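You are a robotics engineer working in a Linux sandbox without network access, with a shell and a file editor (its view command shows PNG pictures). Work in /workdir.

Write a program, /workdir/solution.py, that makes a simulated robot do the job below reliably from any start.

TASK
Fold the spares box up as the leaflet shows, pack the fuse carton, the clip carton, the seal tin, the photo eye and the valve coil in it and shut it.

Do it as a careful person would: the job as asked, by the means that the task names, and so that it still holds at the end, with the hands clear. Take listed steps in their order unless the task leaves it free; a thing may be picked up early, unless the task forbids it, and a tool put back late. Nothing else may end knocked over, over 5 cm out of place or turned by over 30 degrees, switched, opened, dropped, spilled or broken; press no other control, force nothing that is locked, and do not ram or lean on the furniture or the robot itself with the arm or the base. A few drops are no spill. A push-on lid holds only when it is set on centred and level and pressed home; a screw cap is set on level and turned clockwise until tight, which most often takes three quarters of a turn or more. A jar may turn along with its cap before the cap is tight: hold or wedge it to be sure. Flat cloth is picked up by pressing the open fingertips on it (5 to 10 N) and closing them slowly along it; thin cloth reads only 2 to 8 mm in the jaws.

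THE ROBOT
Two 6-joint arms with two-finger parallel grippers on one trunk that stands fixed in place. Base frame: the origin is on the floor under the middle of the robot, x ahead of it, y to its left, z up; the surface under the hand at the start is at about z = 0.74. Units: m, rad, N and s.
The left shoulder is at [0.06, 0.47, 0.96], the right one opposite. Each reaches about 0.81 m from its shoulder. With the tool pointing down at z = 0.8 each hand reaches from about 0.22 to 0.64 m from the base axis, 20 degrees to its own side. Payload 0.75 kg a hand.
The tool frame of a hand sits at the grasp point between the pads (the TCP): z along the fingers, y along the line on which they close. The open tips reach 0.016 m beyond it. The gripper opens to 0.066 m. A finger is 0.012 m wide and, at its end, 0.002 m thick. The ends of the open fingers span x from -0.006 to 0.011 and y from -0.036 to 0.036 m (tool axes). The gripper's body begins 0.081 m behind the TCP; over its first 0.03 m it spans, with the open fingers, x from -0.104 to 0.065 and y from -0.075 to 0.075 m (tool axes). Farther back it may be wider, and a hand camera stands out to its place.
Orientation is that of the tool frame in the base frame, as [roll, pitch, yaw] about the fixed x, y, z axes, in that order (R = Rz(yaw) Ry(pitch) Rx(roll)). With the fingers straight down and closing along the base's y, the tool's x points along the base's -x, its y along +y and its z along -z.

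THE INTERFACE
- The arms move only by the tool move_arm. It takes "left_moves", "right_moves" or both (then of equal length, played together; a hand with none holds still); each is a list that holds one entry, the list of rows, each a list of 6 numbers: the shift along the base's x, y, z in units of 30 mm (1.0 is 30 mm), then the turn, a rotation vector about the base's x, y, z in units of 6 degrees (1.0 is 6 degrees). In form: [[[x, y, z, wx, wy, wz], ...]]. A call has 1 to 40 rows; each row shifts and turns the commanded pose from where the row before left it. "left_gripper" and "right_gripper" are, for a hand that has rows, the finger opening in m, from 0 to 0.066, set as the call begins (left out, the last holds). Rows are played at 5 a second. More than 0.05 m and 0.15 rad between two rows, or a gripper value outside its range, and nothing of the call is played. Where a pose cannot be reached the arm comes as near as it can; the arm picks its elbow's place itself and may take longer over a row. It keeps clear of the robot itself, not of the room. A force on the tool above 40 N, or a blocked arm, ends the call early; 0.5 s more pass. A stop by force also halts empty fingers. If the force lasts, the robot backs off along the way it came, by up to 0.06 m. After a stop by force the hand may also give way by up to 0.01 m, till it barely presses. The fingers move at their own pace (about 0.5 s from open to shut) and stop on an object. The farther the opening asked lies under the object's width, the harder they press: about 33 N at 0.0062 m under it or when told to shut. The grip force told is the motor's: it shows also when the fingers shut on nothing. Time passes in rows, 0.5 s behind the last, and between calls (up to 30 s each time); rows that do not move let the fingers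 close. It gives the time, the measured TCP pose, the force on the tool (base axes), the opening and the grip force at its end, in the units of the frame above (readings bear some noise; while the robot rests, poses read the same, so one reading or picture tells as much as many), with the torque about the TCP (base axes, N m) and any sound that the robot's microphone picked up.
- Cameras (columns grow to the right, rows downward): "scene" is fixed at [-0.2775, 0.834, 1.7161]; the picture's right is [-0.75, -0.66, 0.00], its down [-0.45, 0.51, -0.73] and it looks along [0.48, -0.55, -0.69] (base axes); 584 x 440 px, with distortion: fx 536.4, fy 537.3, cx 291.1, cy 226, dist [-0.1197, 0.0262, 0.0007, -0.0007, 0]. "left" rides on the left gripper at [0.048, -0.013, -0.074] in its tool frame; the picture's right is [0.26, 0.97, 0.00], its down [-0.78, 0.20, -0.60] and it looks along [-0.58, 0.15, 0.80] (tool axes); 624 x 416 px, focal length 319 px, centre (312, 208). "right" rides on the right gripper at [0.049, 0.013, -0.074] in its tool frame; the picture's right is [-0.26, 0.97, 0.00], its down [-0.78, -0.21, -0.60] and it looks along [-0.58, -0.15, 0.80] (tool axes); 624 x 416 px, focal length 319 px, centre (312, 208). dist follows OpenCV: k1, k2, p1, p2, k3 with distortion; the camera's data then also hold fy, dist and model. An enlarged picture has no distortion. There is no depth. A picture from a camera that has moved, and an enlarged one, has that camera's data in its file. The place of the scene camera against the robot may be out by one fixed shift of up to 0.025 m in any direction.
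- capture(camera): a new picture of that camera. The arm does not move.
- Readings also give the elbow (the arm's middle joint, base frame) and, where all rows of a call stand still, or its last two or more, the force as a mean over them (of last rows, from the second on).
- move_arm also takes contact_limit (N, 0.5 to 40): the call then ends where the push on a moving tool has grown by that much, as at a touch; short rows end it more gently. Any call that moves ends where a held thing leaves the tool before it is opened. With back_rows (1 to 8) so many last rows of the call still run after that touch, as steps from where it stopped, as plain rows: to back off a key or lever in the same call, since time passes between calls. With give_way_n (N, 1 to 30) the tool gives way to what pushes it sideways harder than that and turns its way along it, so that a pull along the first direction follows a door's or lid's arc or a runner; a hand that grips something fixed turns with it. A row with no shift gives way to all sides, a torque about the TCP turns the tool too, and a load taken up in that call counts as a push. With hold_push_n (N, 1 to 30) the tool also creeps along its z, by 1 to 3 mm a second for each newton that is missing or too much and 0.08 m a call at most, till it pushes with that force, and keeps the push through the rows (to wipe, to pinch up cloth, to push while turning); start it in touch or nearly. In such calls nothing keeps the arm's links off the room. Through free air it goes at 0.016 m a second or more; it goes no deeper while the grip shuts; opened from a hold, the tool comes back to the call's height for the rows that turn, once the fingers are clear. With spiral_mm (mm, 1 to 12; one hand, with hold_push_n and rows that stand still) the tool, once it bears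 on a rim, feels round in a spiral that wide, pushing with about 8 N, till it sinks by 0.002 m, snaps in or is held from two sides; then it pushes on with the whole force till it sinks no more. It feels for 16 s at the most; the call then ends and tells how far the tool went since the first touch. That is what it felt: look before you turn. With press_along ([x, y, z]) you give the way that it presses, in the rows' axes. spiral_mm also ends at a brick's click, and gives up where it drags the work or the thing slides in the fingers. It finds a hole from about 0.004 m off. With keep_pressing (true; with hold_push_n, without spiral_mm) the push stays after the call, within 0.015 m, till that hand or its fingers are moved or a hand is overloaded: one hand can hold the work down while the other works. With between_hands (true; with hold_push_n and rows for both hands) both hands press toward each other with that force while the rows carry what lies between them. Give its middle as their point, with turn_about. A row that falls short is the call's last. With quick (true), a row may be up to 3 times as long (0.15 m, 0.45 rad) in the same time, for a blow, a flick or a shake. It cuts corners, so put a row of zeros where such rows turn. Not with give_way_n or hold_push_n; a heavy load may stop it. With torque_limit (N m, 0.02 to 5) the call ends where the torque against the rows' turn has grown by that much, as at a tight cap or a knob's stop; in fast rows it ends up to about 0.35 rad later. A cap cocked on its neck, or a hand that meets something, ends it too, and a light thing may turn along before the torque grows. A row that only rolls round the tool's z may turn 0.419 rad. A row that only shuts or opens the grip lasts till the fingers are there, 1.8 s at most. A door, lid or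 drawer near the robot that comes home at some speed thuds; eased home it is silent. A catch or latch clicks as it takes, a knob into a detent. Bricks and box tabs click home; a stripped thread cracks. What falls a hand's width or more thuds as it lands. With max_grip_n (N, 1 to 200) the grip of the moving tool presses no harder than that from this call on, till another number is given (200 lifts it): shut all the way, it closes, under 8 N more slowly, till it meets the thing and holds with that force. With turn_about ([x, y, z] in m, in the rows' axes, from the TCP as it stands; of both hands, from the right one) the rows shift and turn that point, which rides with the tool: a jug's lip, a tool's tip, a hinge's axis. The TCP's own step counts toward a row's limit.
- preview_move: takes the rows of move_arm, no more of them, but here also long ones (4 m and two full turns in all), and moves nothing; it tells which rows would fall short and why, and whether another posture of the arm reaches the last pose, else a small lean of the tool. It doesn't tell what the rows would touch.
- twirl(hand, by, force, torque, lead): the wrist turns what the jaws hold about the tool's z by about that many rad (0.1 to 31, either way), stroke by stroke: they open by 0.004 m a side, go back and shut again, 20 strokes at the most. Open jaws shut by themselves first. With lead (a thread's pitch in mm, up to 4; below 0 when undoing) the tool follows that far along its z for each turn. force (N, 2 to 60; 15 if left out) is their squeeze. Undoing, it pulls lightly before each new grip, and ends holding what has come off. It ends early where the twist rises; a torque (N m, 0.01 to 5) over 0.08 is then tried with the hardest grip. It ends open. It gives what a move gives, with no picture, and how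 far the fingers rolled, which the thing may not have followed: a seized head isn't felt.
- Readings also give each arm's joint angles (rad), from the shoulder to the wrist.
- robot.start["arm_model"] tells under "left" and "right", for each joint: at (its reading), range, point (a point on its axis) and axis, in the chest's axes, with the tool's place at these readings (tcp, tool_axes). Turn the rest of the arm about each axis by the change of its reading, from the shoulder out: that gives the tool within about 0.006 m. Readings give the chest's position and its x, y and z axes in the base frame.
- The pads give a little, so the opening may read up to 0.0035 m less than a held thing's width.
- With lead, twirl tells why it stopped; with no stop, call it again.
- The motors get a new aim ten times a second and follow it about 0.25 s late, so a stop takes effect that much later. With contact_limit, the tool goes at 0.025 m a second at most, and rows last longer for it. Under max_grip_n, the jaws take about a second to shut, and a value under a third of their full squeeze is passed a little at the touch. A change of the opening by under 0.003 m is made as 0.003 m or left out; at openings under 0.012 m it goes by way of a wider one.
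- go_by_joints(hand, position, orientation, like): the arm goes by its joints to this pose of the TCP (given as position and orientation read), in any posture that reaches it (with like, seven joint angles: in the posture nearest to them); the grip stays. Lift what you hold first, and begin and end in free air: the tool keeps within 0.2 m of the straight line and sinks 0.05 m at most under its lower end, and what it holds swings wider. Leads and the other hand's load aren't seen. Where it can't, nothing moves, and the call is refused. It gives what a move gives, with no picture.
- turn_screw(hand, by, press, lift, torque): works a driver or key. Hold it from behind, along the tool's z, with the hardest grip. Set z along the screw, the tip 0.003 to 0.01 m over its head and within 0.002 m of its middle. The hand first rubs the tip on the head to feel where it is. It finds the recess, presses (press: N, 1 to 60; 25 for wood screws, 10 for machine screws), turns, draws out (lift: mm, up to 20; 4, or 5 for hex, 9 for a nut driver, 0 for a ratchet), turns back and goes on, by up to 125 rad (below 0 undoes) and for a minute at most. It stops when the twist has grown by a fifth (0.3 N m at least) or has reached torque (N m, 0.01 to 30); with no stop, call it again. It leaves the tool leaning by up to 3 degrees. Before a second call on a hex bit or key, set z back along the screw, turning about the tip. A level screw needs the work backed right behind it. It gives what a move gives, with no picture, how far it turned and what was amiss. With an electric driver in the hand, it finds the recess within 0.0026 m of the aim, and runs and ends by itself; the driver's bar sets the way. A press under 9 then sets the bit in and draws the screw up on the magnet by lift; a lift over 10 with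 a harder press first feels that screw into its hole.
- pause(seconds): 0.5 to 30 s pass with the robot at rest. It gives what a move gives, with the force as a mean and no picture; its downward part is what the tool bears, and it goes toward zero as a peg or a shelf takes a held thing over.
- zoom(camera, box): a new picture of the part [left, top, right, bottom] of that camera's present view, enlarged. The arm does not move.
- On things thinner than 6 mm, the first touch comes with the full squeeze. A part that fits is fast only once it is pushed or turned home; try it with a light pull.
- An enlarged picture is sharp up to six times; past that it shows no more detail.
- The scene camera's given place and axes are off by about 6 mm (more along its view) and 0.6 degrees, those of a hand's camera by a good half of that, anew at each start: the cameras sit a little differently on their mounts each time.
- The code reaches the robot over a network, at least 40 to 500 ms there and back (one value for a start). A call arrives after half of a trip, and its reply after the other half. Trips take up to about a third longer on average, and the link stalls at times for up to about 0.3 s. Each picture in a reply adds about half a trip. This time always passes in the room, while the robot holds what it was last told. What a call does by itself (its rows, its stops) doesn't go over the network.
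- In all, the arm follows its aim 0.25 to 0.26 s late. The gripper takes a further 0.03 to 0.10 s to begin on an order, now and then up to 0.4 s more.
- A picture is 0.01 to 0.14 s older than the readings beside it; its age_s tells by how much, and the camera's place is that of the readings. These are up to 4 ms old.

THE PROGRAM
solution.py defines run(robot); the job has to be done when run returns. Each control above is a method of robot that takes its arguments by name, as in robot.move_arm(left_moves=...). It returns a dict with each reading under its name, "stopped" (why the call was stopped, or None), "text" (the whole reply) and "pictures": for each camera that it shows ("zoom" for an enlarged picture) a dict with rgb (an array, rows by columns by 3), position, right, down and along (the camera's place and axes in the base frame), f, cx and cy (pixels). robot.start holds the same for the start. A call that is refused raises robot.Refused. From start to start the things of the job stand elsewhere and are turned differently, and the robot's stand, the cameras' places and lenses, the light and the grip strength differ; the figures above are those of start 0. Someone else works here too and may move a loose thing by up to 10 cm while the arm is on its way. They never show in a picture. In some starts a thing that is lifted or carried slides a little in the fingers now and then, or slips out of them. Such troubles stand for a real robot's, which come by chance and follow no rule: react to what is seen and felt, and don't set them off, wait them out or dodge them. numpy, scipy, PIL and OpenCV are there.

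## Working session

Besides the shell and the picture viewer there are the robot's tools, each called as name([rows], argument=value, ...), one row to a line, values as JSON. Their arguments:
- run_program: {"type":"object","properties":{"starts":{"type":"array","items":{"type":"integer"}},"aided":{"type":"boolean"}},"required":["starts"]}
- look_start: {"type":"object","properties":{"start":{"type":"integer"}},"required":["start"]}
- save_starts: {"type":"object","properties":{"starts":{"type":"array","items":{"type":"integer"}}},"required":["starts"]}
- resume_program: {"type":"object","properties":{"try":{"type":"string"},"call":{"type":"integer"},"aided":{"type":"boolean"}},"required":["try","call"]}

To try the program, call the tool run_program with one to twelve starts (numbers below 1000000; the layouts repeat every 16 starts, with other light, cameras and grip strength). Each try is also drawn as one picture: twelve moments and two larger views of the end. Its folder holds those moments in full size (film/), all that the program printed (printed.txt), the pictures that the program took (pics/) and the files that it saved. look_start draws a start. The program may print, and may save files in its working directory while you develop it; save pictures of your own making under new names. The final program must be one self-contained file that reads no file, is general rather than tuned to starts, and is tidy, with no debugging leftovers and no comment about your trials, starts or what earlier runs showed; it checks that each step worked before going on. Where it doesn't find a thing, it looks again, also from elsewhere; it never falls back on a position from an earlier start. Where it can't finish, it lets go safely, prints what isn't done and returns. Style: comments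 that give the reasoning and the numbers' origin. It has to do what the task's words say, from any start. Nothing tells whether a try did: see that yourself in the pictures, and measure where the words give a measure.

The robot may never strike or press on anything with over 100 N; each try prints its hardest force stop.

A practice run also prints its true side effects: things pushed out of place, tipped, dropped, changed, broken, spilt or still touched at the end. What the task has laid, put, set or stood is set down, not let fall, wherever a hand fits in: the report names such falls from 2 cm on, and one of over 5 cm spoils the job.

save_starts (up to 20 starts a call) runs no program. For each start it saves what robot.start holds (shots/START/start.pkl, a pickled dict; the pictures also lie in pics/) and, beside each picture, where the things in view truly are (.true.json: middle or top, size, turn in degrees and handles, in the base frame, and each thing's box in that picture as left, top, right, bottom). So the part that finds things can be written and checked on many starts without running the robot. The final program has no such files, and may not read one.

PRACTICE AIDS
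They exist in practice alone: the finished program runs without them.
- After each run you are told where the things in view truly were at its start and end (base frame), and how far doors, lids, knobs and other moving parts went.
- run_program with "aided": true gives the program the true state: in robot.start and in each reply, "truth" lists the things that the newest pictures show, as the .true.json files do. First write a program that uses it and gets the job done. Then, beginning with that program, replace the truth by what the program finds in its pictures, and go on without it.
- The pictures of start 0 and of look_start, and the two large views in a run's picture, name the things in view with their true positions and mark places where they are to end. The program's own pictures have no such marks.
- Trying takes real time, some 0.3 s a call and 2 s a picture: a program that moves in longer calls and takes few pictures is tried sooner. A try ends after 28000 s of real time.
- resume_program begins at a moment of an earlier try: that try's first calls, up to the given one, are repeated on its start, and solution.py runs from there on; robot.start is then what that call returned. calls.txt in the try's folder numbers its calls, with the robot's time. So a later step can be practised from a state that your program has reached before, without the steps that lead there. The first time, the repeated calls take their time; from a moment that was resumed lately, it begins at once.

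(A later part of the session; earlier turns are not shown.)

```bash
cd /workdir; wc -l lib/*.py solution.py
```

```text
  129 lib/arm.py
   51 lib/boxm.py
   60 lib/calib.py
   34 lib/coll.py
   62 lib/dev.py
   47 lib/fit0.py
  222 lib/job.py
   42 lib/kin.py
   37 solution.py
  684 total
```

```bash
cd /workdir; cat solution.py; cat lib/dev.py
```

```text
import sys; sys.path.insert(0,'/workdir')
from lib.dev import *
def run(robot):
    s,rig=resume(robot,'047_start2','wings')
    a=s.lidarm; b=s.frontarm
    s.flap(); s.lift_lid(); P=s.lid_pose
    s.travel(a,P(20,0,122,38,0,22),0.0,high=0.93); s.rep('under',a)
    rig.play({a:rig.track(a,[P(t,np.interp(t,[20,35,80],[0,12,22]),np.interp(t,[50,80],[122,130]),38) for t in np.linspace(20,80,14)])}); s.rep('back up',a); s.ck('up')
    close(s)
def close(s):
    rig=s.rig; a=s.lidarm; b=s.frontarm; P=s.lid_pose
    def straddle(ga,slack=1,r=50):
        B=s.on_lid(90,ga,r,-2.5); dy=83.1+slack-B[1]; dz=min(B[2]-38,np.sqrt(65**2-dy**2),dy*1.15); return P(90,ga,r,np.degrees(np.arctan2(dz,dy)),np.hypot(dy,dz)),np.hypot(dy,dz)/1000
    rig.play({a:rig.track(a,[P(*p) for p in np.linspace((80,22,130,38),(90,28,50,45),9)])}); s.rep('slid down',a)
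    for ga,sl in ((36,10),(45,8)):
        T,w=straddle(ga,sl); rig.go({a:T},0.006,{a:w}); s.rep('lid',a)
    rig.play({b:[b.aim]}); rig.play({b:[b.aim]+rig.line(b,backed(s.side_grip(36),0.13))},{b:0.03},max_grip_n=200); s.rep('let go',b)
    for ga,sl in ((56,4),(66,1)):
        T,w=straddle(ga,sl); rig.go({a:T},0.006,{a:w},tol=0.001); s.rep('lid',a)
    s.see(); s.film(); s.ck('half')
    def Q(ga,fl,d=28,off=0):
        t=90+ga+fl; tip=s.on_lid(90,ga,153.1)+d*ray(t)-(2+off)*ray(t+90); tip[2]=max(tip[2],62)
        return s.grasp(tip+V(0,-3,3),(0,1,-1),(0,1,1))
    s.travel(b,Q(66,70,28,25),0.0,high=0.88); s.rep('before',b)
    for fl in (76,92,108):
        rig.go({b:Q(66,fl)},0.005); s.rep('flap',b)
    s.film()
    for ga in (71,76,81):
        T,w=straddle(ga,0); rig.go({a:T,b:Q(ga,108)},0.005,{a:w}); s.rep('both',b)
    s.film()
    rig.go({b:shifted(Q(81,108),s.vec((0,-0.03,0.03)))}); s.rep('away',b)
    for ga in (86,91):
        T,w=straddle(ga,0); rig.go({a:T},0.005,{a:w}); s.rep('lid',a)
    T=s.grasp((0,-58,56),(0,1,-1.5),(0,1,1)); rig.go({b:lifted(T,0.03)}); b.touch=TIP; rig.play({b:rig.line(b,T,0.008)+[b.ik(T)]},push={b:-8*UP}); s.rep('press',b); rig.pause(6); s.ck('shut')
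    rig.play({a:[a.aim]+rig.line(a,backed(a.fk(a.aim),0.06))},{a:OPEN}); s.rep('off',a)
    rig.play({b:[b.aim]+rig.line(b,lifted(T,0.06),0.008)}); s.rep('off',b); s.film()
    s.park(a); s.park(b); rig.pause(20); s.film(); s.see(); s.rep('end',a)
import pickle,os,json
from lib.job import *
np.set_printoptions(linewidth=200,suppress=True,legacy='1.25')
class Counter:
    """counts calls so that a checkpoint can be resumed"""
    def __init__(s,robot,n=0): s._r=robot; s.n=n; s.start=robot.start; s.Refused=robot.Refused
    def __getattr__(s,k):
        f=getattr(s._r,k)
        def g(**kw): s.n+=1; return f(**kw)
        return g
def checkpoint(rig,name,**state):
    rb=rig.robot; rig.robot=None; last=rig.last; rig.last={k:v for k,v in last.items() if k!='pictures'}
    pickle.dump((rig,state,rb.n),open(f'{name}.ckpt','wb')); rig.robot=rb
    print('CKPT',os.path.basename(os.getcwd()),name,'call',rb.n,'t',last.get('clock'))
def restore(robot,run,name):
    rig,state,n=pickle.load(open(f'/workdir/runs/{run}/{name}.ckpt','rb')); rig.robot=Counter(robot,n)
    if type(robot).__name__=='Fake': robot.adopt(rig)
    return rig,state
def tr(r): return {t['name'].replace('spares box ','').replace('spares box','base'):t for t in r.get('truth',[])}
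LONG={'left side':'sideL','right side':'sideR','left front ear':'fearL','right front ear':'fearR','left back ear':'bearL','right back ear':'bearR','front wall':'front','wall top':'top','inner wall':'inner','back wall':'back','lid':'lid','left lid wing':'wingL','right lid wing':'wingR','lid flap':'flap'}
def snap(rig,cam='scene'): return rig.note(rig.robot.capture(camera=cam))
def zoom_at(rig,P,size=0.22,pic=None):
    p=pic or pickle.load(open('/workdir/shots/%s/start.pkl'%START,'rb'))['pictures']['scene']
    c=apply(inv(cam_pose(p)),P); u,v=project(p,c); h=size*p['f']/c[2]
    return rig.robot.zoom(camera='scene',box=[int(max(0,u-h)),int(max(0,v-h*.75)),int(min(583,u+h)),int(min(439,v+h*.75))])
START=os.path.basename(os.getcwd()).split('start')[-1].split('_')[0]
class DevJob(Job):
    gauge=np.array([0.0009,0.0026,0.0]); shown={}
    verbose=False
    def rep(s,n,a):
        if n[0]=='.' and not s.verbose: return
        r=s.rig.last; t=tr(r); now={v:round(t[k]['now']) for k,v in LONG.items() if k in t}
        if 'base' in t: now['B']=(*(np.array(t['base']['centre'])*1000).round().astype(int).tolist(),int(t['base']['yaw']),t['base']['tilt'])
        ch=' '.join('%s=%s'%(k,v) for k,v in now.items() if s.shown.get(k,0)!=v); s.shown={**s.shown,**now}
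        p=s.tips(a); p=p[0] if a.width<0.003 else np.r_[p[0],p[1]]
        print(n,a.name[0],p.round().astype(int).tolist(),'w%.0f/%.0f'%(a.width*1000,r.get(a.name+'_grip_force',0)),np.round(r.get(a.name+'_force',0)).astype(int).tolist(),ch,*[v for k,v in r.items() if 'sound' in k or 'hear' in k])
    def see(s,expect={},shot=True):
        s.ang.update(expect)
        if shot: snap(s.rig)
        t=tr(s.rig.last)
        for k,v in LONG.items():
            if k in t: s.ang[v]=t[k]['now']
        F=panel_frames(s.ang); A=[];Bs=[]
        for k,v in LONG.items():
            if k in t:
                par,pt,ax,o=PANELS[v]; o=np.array(o); p=np.array(pt,float); i=0 if ax[0] else 1; p[i]=(o[:,i].min()+o[:,i].max())/2
                if v[:4]=='wing' or 'ear' in v: continue
                A.append(apply(F[par],np.r_[p,1.5]/1000)[:2]); Bs.append(t[k]['pivot'][:2])
        if len(A)>1:
            A=np.array(A);Bs=np.array(Bs); a=A-A.mean(0); b=Bs-Bs.mean(0)
            y=np.arctan2((a[:,0]*b[:,1]-a[:,1]*b[:,0]).sum(),(a*b).sum()); s.b=np.r_[Bs.mean(0)-rotv([0,0,y])[:2,:2]@A.mean(0),y]+s.gauge
    def film(s,P=(0,0,30),size=0.2): zoom_at(s.rig,s.pt(P),size); snap(s.rig) if 0 else None
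    def ck(s,name): checkpoint(s.rig,name,job=s)
def resume(robot,run,name):
    rig,st=restore(robot,run,name); return st['job'],rig
def begin(robot):
    if type(robot).__name__=='Fake':
        rig=Rig(Counter(robot)); robot.adopt(rig)
    else: rig=Rig(Counter(robot))
    b0=json.load(open('/workdir/dev/start_poses.json'))[int(START)%16][:3]
    if type(robot).__name__=='Fake': rig.swing({a:park_q(a) for a in rig.arms}); return DevJob(rig,b0),rig
    j=DevJob(rig,calibrate(rig,b0)); j.gauge=np.zeros(3); b=j.b.copy(); j.see(); g=b-j.b; g[2]=(g[2]+np.pi)%(2*np.pi)-np.pi; j.gauge=g; j.b=b; print('gauge',(g*1000).round(1)); j.ck('cal'); return j,rig
```

```bash
cd /workdir; cat lib/job.py
```

```text
from lib.calib import *
from lib.coll import *
UP=np.array([0,0,1.]); OPEN=0.066
def V(*v): return np.array(v,float)
def sind(a): return np.sin(np.radians(a))
def cosd(a): return np.cos(np.radians(a))
def ray(t): return V(0,cosd(t),sind(t))
def lifted(T,h): return pose(T[:3,:3],T[:3,3]+[0,0,h])
def shifted(T,d): return pose(T[:3,:3],T[:3,3]+d)
def backed(T,d): return pose(T[:3,:3],T[:3,3]-d*T[:3,2])
def lowest(R): return TIP+[0.005*np.clip(-R[2,0]*8,-1,1),0,0]
def posture(a,T):
    """wrist's distance from the shoulder, its bend and the forearm's roll (degrees)"""
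    d=T[:3,3]-0.2*T[:3,2]-a.chain.pt[1]; r=np.linalg.norm(d); u=d/r; n=unit(UP-u*u[2])
    k=min(1,(r*r+0.3**2-0.306**2)/(0.6*r)); f=u*k-n*np.sqrt(1-k*k); down=-n*k-u*np.sqrt(1-k*k); z=T[:3,2]
    return r,np.degrees(np.arccos(f@z)),np.degrees(np.arctan2(np.cross(down,f)@z,down@z))
def ease(a,T):
    r,bend,roll=posture(a,T); return min((0.585-r)*1000,bend-14,(85-abs(roll))/2)
def gap(T,w,X): return min(g.min(initial=99) for g in hand_gaps(T,w,X).values())
class Job:
    def __init__(s,rig,b):
        s.rig=rig; s.b=np.array(b); s.ang={n:0.0 for n in HINGES}; s.m=1 if np.cos(b[2])>0 else -1
        s.lidarm,s.frontarm=(rig.L,rig.R)[::s.m]; s.holding={}
    @property
    def B(s): return box_pose(*s.b)
    def other(s,a): return s.rig.L if a is s.rig.R else s.rig.R
    def own(s,a): return V(0,1 if a is s.lidarm else -1,0)
    def lr(s,n,u): return n+('L' if u*s.m<0 else 'R')
    def vec(s,v): return s.B[:3,:3]@(np.array(v,float)*[s.m,1,1])
    def pt(s,p): return s.B[:3,3]+s.vec(p)/1000
    def local(s,P): return apply(inv(s.B),P)*[s.m,1,1]*1000
    def hand(s,tip,z,c,w=0.0,cam=None):
        """tool pose with one fingertip at tip (mm); the other finger lies w along c"""
        c=unit(s.vec(c)); z=s.vec(z); z=unit(z-(z@c)*c); x=np.cross(c,z)
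        sg=1 if x@(s.vec(cam) if cam is not None else -z*[1,1,0])>0 else -1
        R=np.stack([sg*x,sg*c,z],1)
        return pose(R,s.pt(tip)+c*w/2-R@lowest(R))
    def leaning(s,a,tip,z,c,w,cam,along,least=0,reach=0.565):
        """the same, leant toward `along` about the closing line as far as the arm's reach asks"""
        f=lambda l:s.hand(tip,unit(z)*cosd(l)-along*sind(l),c,w,cam)
        ls=np.arange(least,46,5); r=np.array([posture(a,f(l))[0] for l in ls])
        return f(np.interp(-reach,-r,ls))
    def tips(s,a):
        T=a.fk(); return [s.local(apply(T,TIP+[0.005*np.clip(-T[2,0]*8,-1,1),sg*a.width/2,0])).round(1) for sg in (1,-1)]
    def cloud(s,ang=None,skip=()):
        F=panel_frames({**s.ang,**(ang or {})}); return np.vstack([apply(s.B@F[n],X) for n,X in FILL.items() if n not in skip])
    def way_out(s,a,q,high,back):
        """joint path from q up to the height high and then toward the arm's own side; the wrist's joints stay as they are"""
        p=a.fk(q)[:3,3]; rise=max(0,high-p[2]); n=int(rise/0.025)+1; side=V(0,a.side*back*np.clip((0.25-a.side*p[1])/0.15,0,1),0); path=[]
        for d in [UP*rise*((k+1)/n)**1.4 for k in range(n)]+[UP*rise+side*t for t in (0.5,1)]:
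            q=a.carry(q,p+d); path.append(q)
        return path
    def leave(s,a,high=0.86,back=0.08):
        s.holding.pop(a,None); return s.way_out(a,a.aim,high,back)
    def enter(s,a,T,high=0.86,back=0.08):
        q=a.solve(T)
        if q is None: raise Fail('%s arm cannot reach %s'%(a.name,T[:3,3].round(3)))
        return s.way_out(a,q,high,back)[::-1]+[q]
    def travel(s,a,T,w=None,high=0.86):
        """to T by way of a height that clears the box, and from the arm's own side"""
        up=s.leave(a,high); down=s.enter(a,T,high); k=int(np.abs(down[0]-up[-1]).max()/0.14)+1
        path=[up[-1]+(down[0]-up[-1])*(i+1)/k for i in range(k)]+down[1:]
        if w is not None and abs(w-a.width)>0.003: s.rig.play({a:up},takeup=False)
        else: path=up+path
        return s.rig.play({a:path},None if w is None else {a:w},takeup=False)
    def park(s,a): s.travel(a,a.fk(park_q(a)))
    def clear(s,a):
        if a.fk(a.aim)[2,3]<0.855: s.rig.play({a:s.leave(a,back=0.12)},takeup=False)
    def holder_pose(s,a,spots,others,panel='base',sweeps=()):
        """where and how a hand best presses a panel down while the other hand goes through the poses `others`"""
        X=np.vstack([hand_points(T,w) for T,w in others]+[s.cloud(g,[panel]) for g in [{},*sweeps]]); X=X[X[:,2]>TABLE+0.008]; best=(-99,None)
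        for p in spots:
            P=s.pt([*p,3]); az=np.arctan2(*(P-a.chain.pt[1])[1::-1]); near=X[np.linalg.norm(X-P,axis=1)<0.3][::2]
            for tilt in (8,16,24,32,40,48):
                for da in (0,-0.5,0.5):
                    h=V(np.cos(az+da),np.sin(az+da),0); z=h*sind(tilt)-UP*cosd(tilt)
                    for roll in (0,-1,1,-2,2):
                        R=tool(z,np.cross(UP,h))@rotv([0,0,roll]); T=pose(R,P-R@lowest(R)); e=ease(a,T)-abs(roll)*0.5
                        if e>best[0]:
                            H=hand_points(T,0); e=min(e,(H[:256,2].min()-TABLE)*1000,gap(T,0,near)-5)
                            if e>best[0] and (q:=a.solve(T)) is not None and abs(q[5])<2.7: best=(e,T)
        print('  holder margin %.0f'%best[0],s.local(apply(best[1],TIP)).round(),np.round(posture(a,best[1]),2))
        return best[1]
    def hold(s,a,T,force=18):
        s.travel(a,lifted(T,0.012),0.0); s.rig.settle([a],0.003); a.touch=TIP
        s.rig.play({a:s.rig.line(a,lifted(T,0.001),0.005)+[a.ik(lifted(T,0.001))]},push={a:[[0,0,0],[0,0,-force/2],[0,0,-force]]}); s.holding[a]=T; s.rep('.hold',a)
    def slide(s,a,x,y):
        """the holding hand takes the box along"""
        T=a.fk(a.aim); d=V(x-s.b[0],y-s.b[1],0); F=V(0,0,-12)+4*unit(d); T0=a.fk()
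        s.rig.play({a:s.rig.line(a,shifted(T,d),0.012)},push={a:F}); s.rig.play({a:[a.aim]},push={a:V(0,0,-12)}); s.b[:2]+=(a.fk()-T0)[:2,3]; s.rep('slid',a)
    def press_pose(s,a,P):
        """shut fingertips at P, the hand leaning toward its shoulder as far as the reach asks"""
        h=unit((P-a.chain.pt[1])*[1,1,0])
        def f(tilt):
            R=tool(h*sind(tilt)-UP*cosd(tilt),np.cross(UP,h)); return pose(R,P-R@lowest(R))
        tilts=np.arange(5,61,5); return f(np.interp(-0.53,[-posture(a,f(t))[0] for t in tilts],tilts))
    def square(s,x,y,spots):
        """both hands press the blank and turn it square to the robot"""
        rig=s.rig; b0=s.b.copy(); b1=V(x,y*s.m,np.pi*np.round(b0[2]/np.pi)); arms=(s.frontarm,s.lidarm)
        def at(t,h):
            s.b=b0+(b1-b0)*t; out={a:s.press_pose(a,s.pt([*p,h])) for a,p in zip(arms,spots)}; s.b=b0.copy(); return out
        for a in arms: s.hold(a,at(0,3)[a],10)
        n=int(max(np.linalg.norm(at(1,3)[a][:3,3]-at(0,3)[a][:3,3]) for a in arms)/0.008)+2; steps=[at((k+1)/n,4) for k in range(n)]
        rig.play({a:rig.track(a,[T[a] for T in steps]) for a in arms},push={a:-11*UP+3*unit(steps[-1][a][:3,3]-steps[0][a][:3,3]) for a in arms})
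        s.b=b1; rig.play({a:s.leave(a) for a in arms},takeup=False); s.see(); s.rep('square',a)
    def place(s,p,x,y,a=None,spots=((0,0),)):
        """bring the box's point p to (x, y); y counts toward the lid"""
        d=V(x,y*s.m)-s.pt([*p,0])[:2]
        if np.abs(d).max()<0.008: return
        if s.holding and (h:=next(iter(s.holding))).ik(shifted(h.fk(h.aim),[*d,0])) is None: s.clear(h)
        if not s.holding:
            s.clear(s.other(a)); s.hold(a,s.holder_pose(a,spots,[(s.other(a).fk(),OPEN)]))
        s.slide(next(iter(s.holding)),*(s.b[:2]+d)); s.see()
    def pinch_pose(s,a,inner,out,along,phi,w,cam=None):
        o=V(*out,0); d=V(*along,0)
        return s.leaning(a,inner,o*sind(phi)-UP*cosd(phi),o*cosd(phi)+UP*sind(phi),w,d if cam is None else cam,d)
    def pinch(s,a,edge,out,along,length,gap=5,turn=36,cam=None,press=22,squeeze=10,push=4,tilt=-0.2):
        """lift the flat panel whose free edge passes through edge"""
        rig=s.rig; o=V(*out,0); e=V(*edge,0); w=min(OPEN,(length+13)/1000)
        T=lambda phi,inner,w:s.pinch_pose(a,inner,out,along,phi,w,cam)
        flat=-np.degrees(0.003/w)+tilt; P=e+o*(gap-w*1000)+UP*3.5; F=lambda press:{a:-press*UP-push*s.vec(o)}
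        if np.linalg.norm(s.local(a.fk()[:3,3])-P)>60: s.travel(a,T(flat,P+UP*8,w),w)
        else: rig.go({a:T(flat,P+UP*8,w)},grip={a:w})
        rig.settle([a],0.001); a.touch=TIP
        rig.play({a:rig.line(a,T(flat,P,w),0.004)+[a.ik(T(flat,P,w))]},push={a:np.outer([0,0.35,0.7,1],-5*UP)})
        P=P-o*(gap+2); rig.play({a:rig.line(a,T(flat,P,w),0.004)},push=F(5)); s.rep('.meet',a)
        rig.play({a:[a.aim]*2},push={a:[F(0.6*press)[a],F(press)[a]]},takeup=False)
        rig.play({a:[a.aim]},{a:w-0.02},push=F(press),takeup=False,max_grip_n=squeeze); s.rep('.grip',a)
        g=a.width; P=P+o*(w-g)*500; inset=g*1000+2-length; a.touch=apply(inv(T(flat,P,g)),s.pt(P)); log=[]; steps=int(turn/4.5)
        for th in np.linspace(0,turn,steps+1)[1:]:
            x,z=inset+length*cosd(th),length*sind(th); phi=flat+np.degrees(np.arctan2(z,x)); goal=T(phi,P,np.hypot(x,z)/1000-0.002)
            rig.play({a:rig.track(a,[goal])},push=F(press+6),max_grip_n=squeeze+min(4,th/4)); log.append(round(a.width*1000))
            press-=max(0,rig.last.get(a.name+'_force',[0]*3)[2]-27)
            if a.width<g-0.012: break
            if len(log) in (steps//2,steps-2,steps): rig.pause(2.5)
        caught=len(log)>steps-3
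        s.rep('turn %s'%log,a)
        rig.play({a:rig.track(a,[lifted(goal,h) for h in (0.001,0.003)])},learn=False,takeup=False)
        rig.play({a:rig.track(a,[T(p*phi,P+UP*h,w) for p,h in ((1,6),(1,8),(0.7,10),(0.4,12),(0,14))])},{a:w},max_grip_n=200); s.rep('.open',a)
        return caught
    def sweep_pose(s,a,hinge,out,along,length,th,off=0,tilt=8,cam=None):
        o=V(*out,0); d=V(*along,0); r=o*cosd(th)+UP*sind(th); n=UP*cosd(th)-o*sind(th); e=V(*hinge,1.5)+r*length-1.5*n
        tip=e+12*(-o*sind(tilt+6)-UP*cosd(tilt+6) if th<90-tilt-6 else -r); tip[2]=max(tip[2],2.5)
        return s.leaning(a,tip+o*off,-o*sind(tilt)-UP*cosd(tilt),-o*cosd(tilt)+UP*sind(tilt),OPEN,d if cam is None else cam,d,5)
    def fold(s,a,name,hinge,out,along,length,end,rest,spots,panel='base',force=4,wait=6,cam=None,tilt=8):
        """pinch a flat panel up and fold it over to the angle end"""
        rig=s.rig; o=V(*out,0); b=s.other(a); edge=V(*hinge)+V(*out)*length; span=min(OPEN,(length+12)/1000)
        T=lambda th,off=0:s.sweep_pose(a,hinge,out,along,length,th,off,tilt,cam)
        poses=[T(t) for t in np.linspace(15,end,4)]+[s.pinch_pose(a,V(*hinge,3)-12*o,out,along,29,span,cam)]
        s.hold(b,s.holder_pose(b,spots,[(p,OPEN) for p in poses],panel,[{name:end},{name:90}]))
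        for press,squeeze,rock in ((22,10,0),(24,12,-0.6),(24,12,0.6),(24,14,0)):
            if s.ang[name]<5: s.see({name:12*s.pinch(a,edge,out,along,length,cam=cam,press=press,squeeze=squeeze,tilt=rock)})
        if s.ang[name]<5: raise Fail('no lift')
        f=lambda th:s.vec(force*(UP*cosd(th)-o*sind(th))-4*o*max(0,1-th/60))
        for _ in range(3):
            start=s.ang[name]
            if np.linalg.norm(a.fk()[:3,3]-T(start)[:3,3])>0.06: s.travel(a,T(start,6),OPEN)
            rig.go({a:T(start,4)},grip={a:OPEN},tol=0.002); s.rep('.under',a)
            ths=np.linspace(start,end,int((end-start)/7)+2); a.touch=apply(inv(T(90)),s.pt(V(*hinge,length-12)))
            rig.play({a:rig.track(a,[T(t) for t in ths])},push={a:[f(t) for t in ths]}); s.rep('over',a)
            rig.pause(wait)
            rig.play({a:rig.track(a,[T(t) for t in np.linspace(end,end*0.45,7)])},learn=False); s.rep('eased',a); s.see({name:end*0.57})
            if s.ang[name]>rest: return
            end+=min(6,(rest+3-s.ang[name])/0.6)
    def side(s,u):
        s.place((150*u,-55),0.25 if u<0 else 0.51,-0.09,s.lidarm,[(0,50)]); s.clear(s.lidarm)
        s.fold(s.frontarm,s.lr('side',u),(96.4*u,-55),(u,0),(0,-1),53.6,151,84,[(x*u,y) for x in (-10,15,40) for y in (45,62)]); s.clear(s.frontarm)
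    def grasp(s,p,z,x):
        """tool pose with the shut fingertips at p, pointing along z, the camera toward x"""
        z=unit(s.vec(z)); x=s.vec(x); x=unit(x-(x@z)*z); R=np.stack([x,np.cross(z,x),z],1)
        return pose(R,s.pt(p)-R@TIP)
    def ear_pose(s,u,v,flip,th,side,height=28,rho=46):
        o=V(u,0,0); up=o*cosd(side)+UP*sind(side); r=V(0,v,0)*cosd(th)+(UP*cosd(side)-o*sind(side))*sind(th)
        return s.grasp(V(96.4*u,78.2*v,1.5)+up*height+r*rho,-up,r*flip)
    def ears(s,v,to=152):
        rig=s.rig; a=s.lidarm if v>0 else s.frontarm; b=s.other(a)
        s.place((0,78*v),0.36,0.13*v,b,[(0,-40*v)]); s.clear(a)
        flip={u:min((1,-1),key=lambda f:abs(a.solve(s.ear_pose(u,v,f,to/2,89))[5])) for u in (-1,1)}
        s.hold(b,s.holder_pose(b,[(x,y*v) for x in (-25,0,25) for y in (-65,-45,-25)],[(s.ear_pose(u,v,flip[u],t,82),0.03) for u in (-1,1) for t in (0,50,100,to)]))
        for u in (-1,1):
            n=s.lr('bear' if v>0 else 'fear',u); side=s.ang[s.lr('side',u)]; a0=max(0,s.ang[n]); T=lambda *p:s.ear_pose(u,v,flip[u],*p)
            s.travel(a,T(a0,side,62),0.04); rig.go({a:T(a0,side)},tol=0.002)
            rig.play({a:[a.aim]},{a:0.0},takeup=False,max_grip_n=15); s.rep('.ear',a)
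            rig.play({a:rig.track(a,[T(t,np.interp(t,[a0,a0+20],[side,89])) for t in np.linspace(a0,to,22)])}); rig.settle([a],0.002,2); s.rep('round',a)
            rig.pause(7)
            rig.play({a:rig.track(a,[T(t,89) for t in np.linspace(to,to*0.6,9)])}); s.rep('.back',a)
            rig.play({a:[a.aim]+rig.line(a,T(to*0.6,89,62))},{a:0.02},max_grip_n=200); s.rep('off',a); s.see({n:to*0.59})
    def front(s):
        rig=s.rig; a=s.frontarm; b=s.lidarm; o=V(0,-1,0); d=V(-1,0,0); H=V(0,-81.6,1.5); ray=lambda t:o*cosd(t)+UP*sind(t)
        s.place((0,0),0.37,-0.02,b,[(0,40)]); s.clear(a)
        def raise_pose(al,be,off=0):
            top=H+53.1*ray(al); e=top+56.5*ray(al+be); th=al+be
            tip=e-1.5*ray(th+90)-12*(ray(104) if th<76 else ray(th)); tip[2]=max(tip[2],2.5)
            return s.leaning(a,tip+o*off,-ray(82),-ray(-8),OPEN,d,d)
        def roll_pose(y,z,tau,w): return s.leaning(a,H+V(0,y,z-1.5),-ray(90-tau),ray(180-tau),w/1000,d,d)
        roll=[(-2,42,60,52),(-2,42,40,48),(-2,42,20,44),(-2,40,0,41),(-2,30,0,36),(-2,22,0,28),(-2,18,0,20),(-2,16,0,12)]
        s.hold(b,s.holder_pose(b,[(x,y) for x in (-15,0,15) for y in (20,35,50)],[(raise_pose(90,30),OPEN)]+[(roll_pose(*p),p[3]/1000) for p in roll[2:5]]+[(s.pinch_pose(a,V(0,-129,3),(0,-1),(-1,0),42,OPEN),OPEN)]))
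        for press,squeeze,tilt in ((22,10,0),(24,12,-0.6),(24,12,0.6),(24,14,0)):
            if s.ang['top']+s.ang['inner']+2*s.ang['front']<5: s.see({'top':8*s.pinch(a,(0,-192.8),(0,-1),(-1,0),55,turn=50,press=press,squeeze=squeeze,tilt=tilt)})
        s.ck('pinched')
    def wing(s,u):
        s.place((137*u,248),0.26 if u<0 else 0.51,0.15,s.frontarm,[(0,0)]); s.clear(s.frontarm)
        s.fold(s.lidarm,s.lr('wing',u),(92*u,248),(u,0),(0,1),45,160,87,[(x*u,y) for x in (-15,5,25) for y in (165,178)],'lid',cam=V(0,u,0)); s.clear(s.lidarm)
    def flap(s):
        s.place((0,288),0.36,0.20,s.frontarm,[(0,0)]); s.clear(s.frontarm)
        s.fold(s.lidarm,'flap',(0,287.6),(0,1),(-1,0),44.4,128,70,[(x,y) for x in (-45,-20,0,20,45) for y in (160,172)],'lid',tilt=25); s.clear(s.lidarm)
    def on_lid(s,be,ga,r,depth=0): return V(0,81.6,1.5)+52.9*ray(be)+r*ray(be+ga)+depth*ray(be+ga+90)
    def side_grip(s,z): return s.grasp((-96.4,-25,z),(0,1,-1.1),(0,1,1))
    def lift_lid(s):
        rig=s.rig; a=s.lidarm; b=s.frontarm
        s.clear(b); s.place((0,0),0.395,-0.0,b,[(0,0)]); s.clear(b)
        s.travel(b,s.side_grip(70),0.04); rig.go({b:s.side_grip(36)},tol=0.002); rig.play({b:[b.aim]},{b:0.0},takeup=False,max_grip_n=25); b.touch=TIP
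        rig.play({b:[b.aim]*2},push={b:-10*UP}); s.rep('side held',b)
        def F(be,ga,r=0):
            d=ray(np.interp(be+ga,[0,60],[70,115])); return s.grasp(s.on_lid(be,ga,85,22)+r*d+V(-84,0,0),-d,(0,1,0))
        s.travel(a,F(0,0,38),0.035); rig.go({a:F(0,0)},tol=0.002); rig.play({a:[a.aim]},{a:0.0},takeup=False,max_grip_n=15); s.rep('wing held',a)
        a.touch=TIP; ts=np.linspace(0,54,16); rig.play({a:rig.track(a,[F(t,min(t/3,8)) for t in ts])},push={a:[s.vec(3*ray(t+40)) for t in ts]}); s.rep('lifted',a); rig.pause(4)
        rig.play({a:rig.track(a,[F(t,(t-30)/3) for t in np.linspace(54,30,7)])}); s.rep('down',a)
        rig.play({a:[a.aim]+rig.line(a,F(30,0,48))},{a:0.03},max_grip_n=200); s.see({'back':24,'lid':5}); s.rep('off',a)
    def lid_pose(s,be,ga,r,tilt,w=0,off=0):
        th=be+ga; tip=s.on_lid(be,ga,154.6,-2.5)-(154.6-r)*ray(max(th,117-tilt))+off*ray(0)
        return s.hand(tip,-ray(90-tilt),ray(-tilt),w/1000,(-1,0,0))
```

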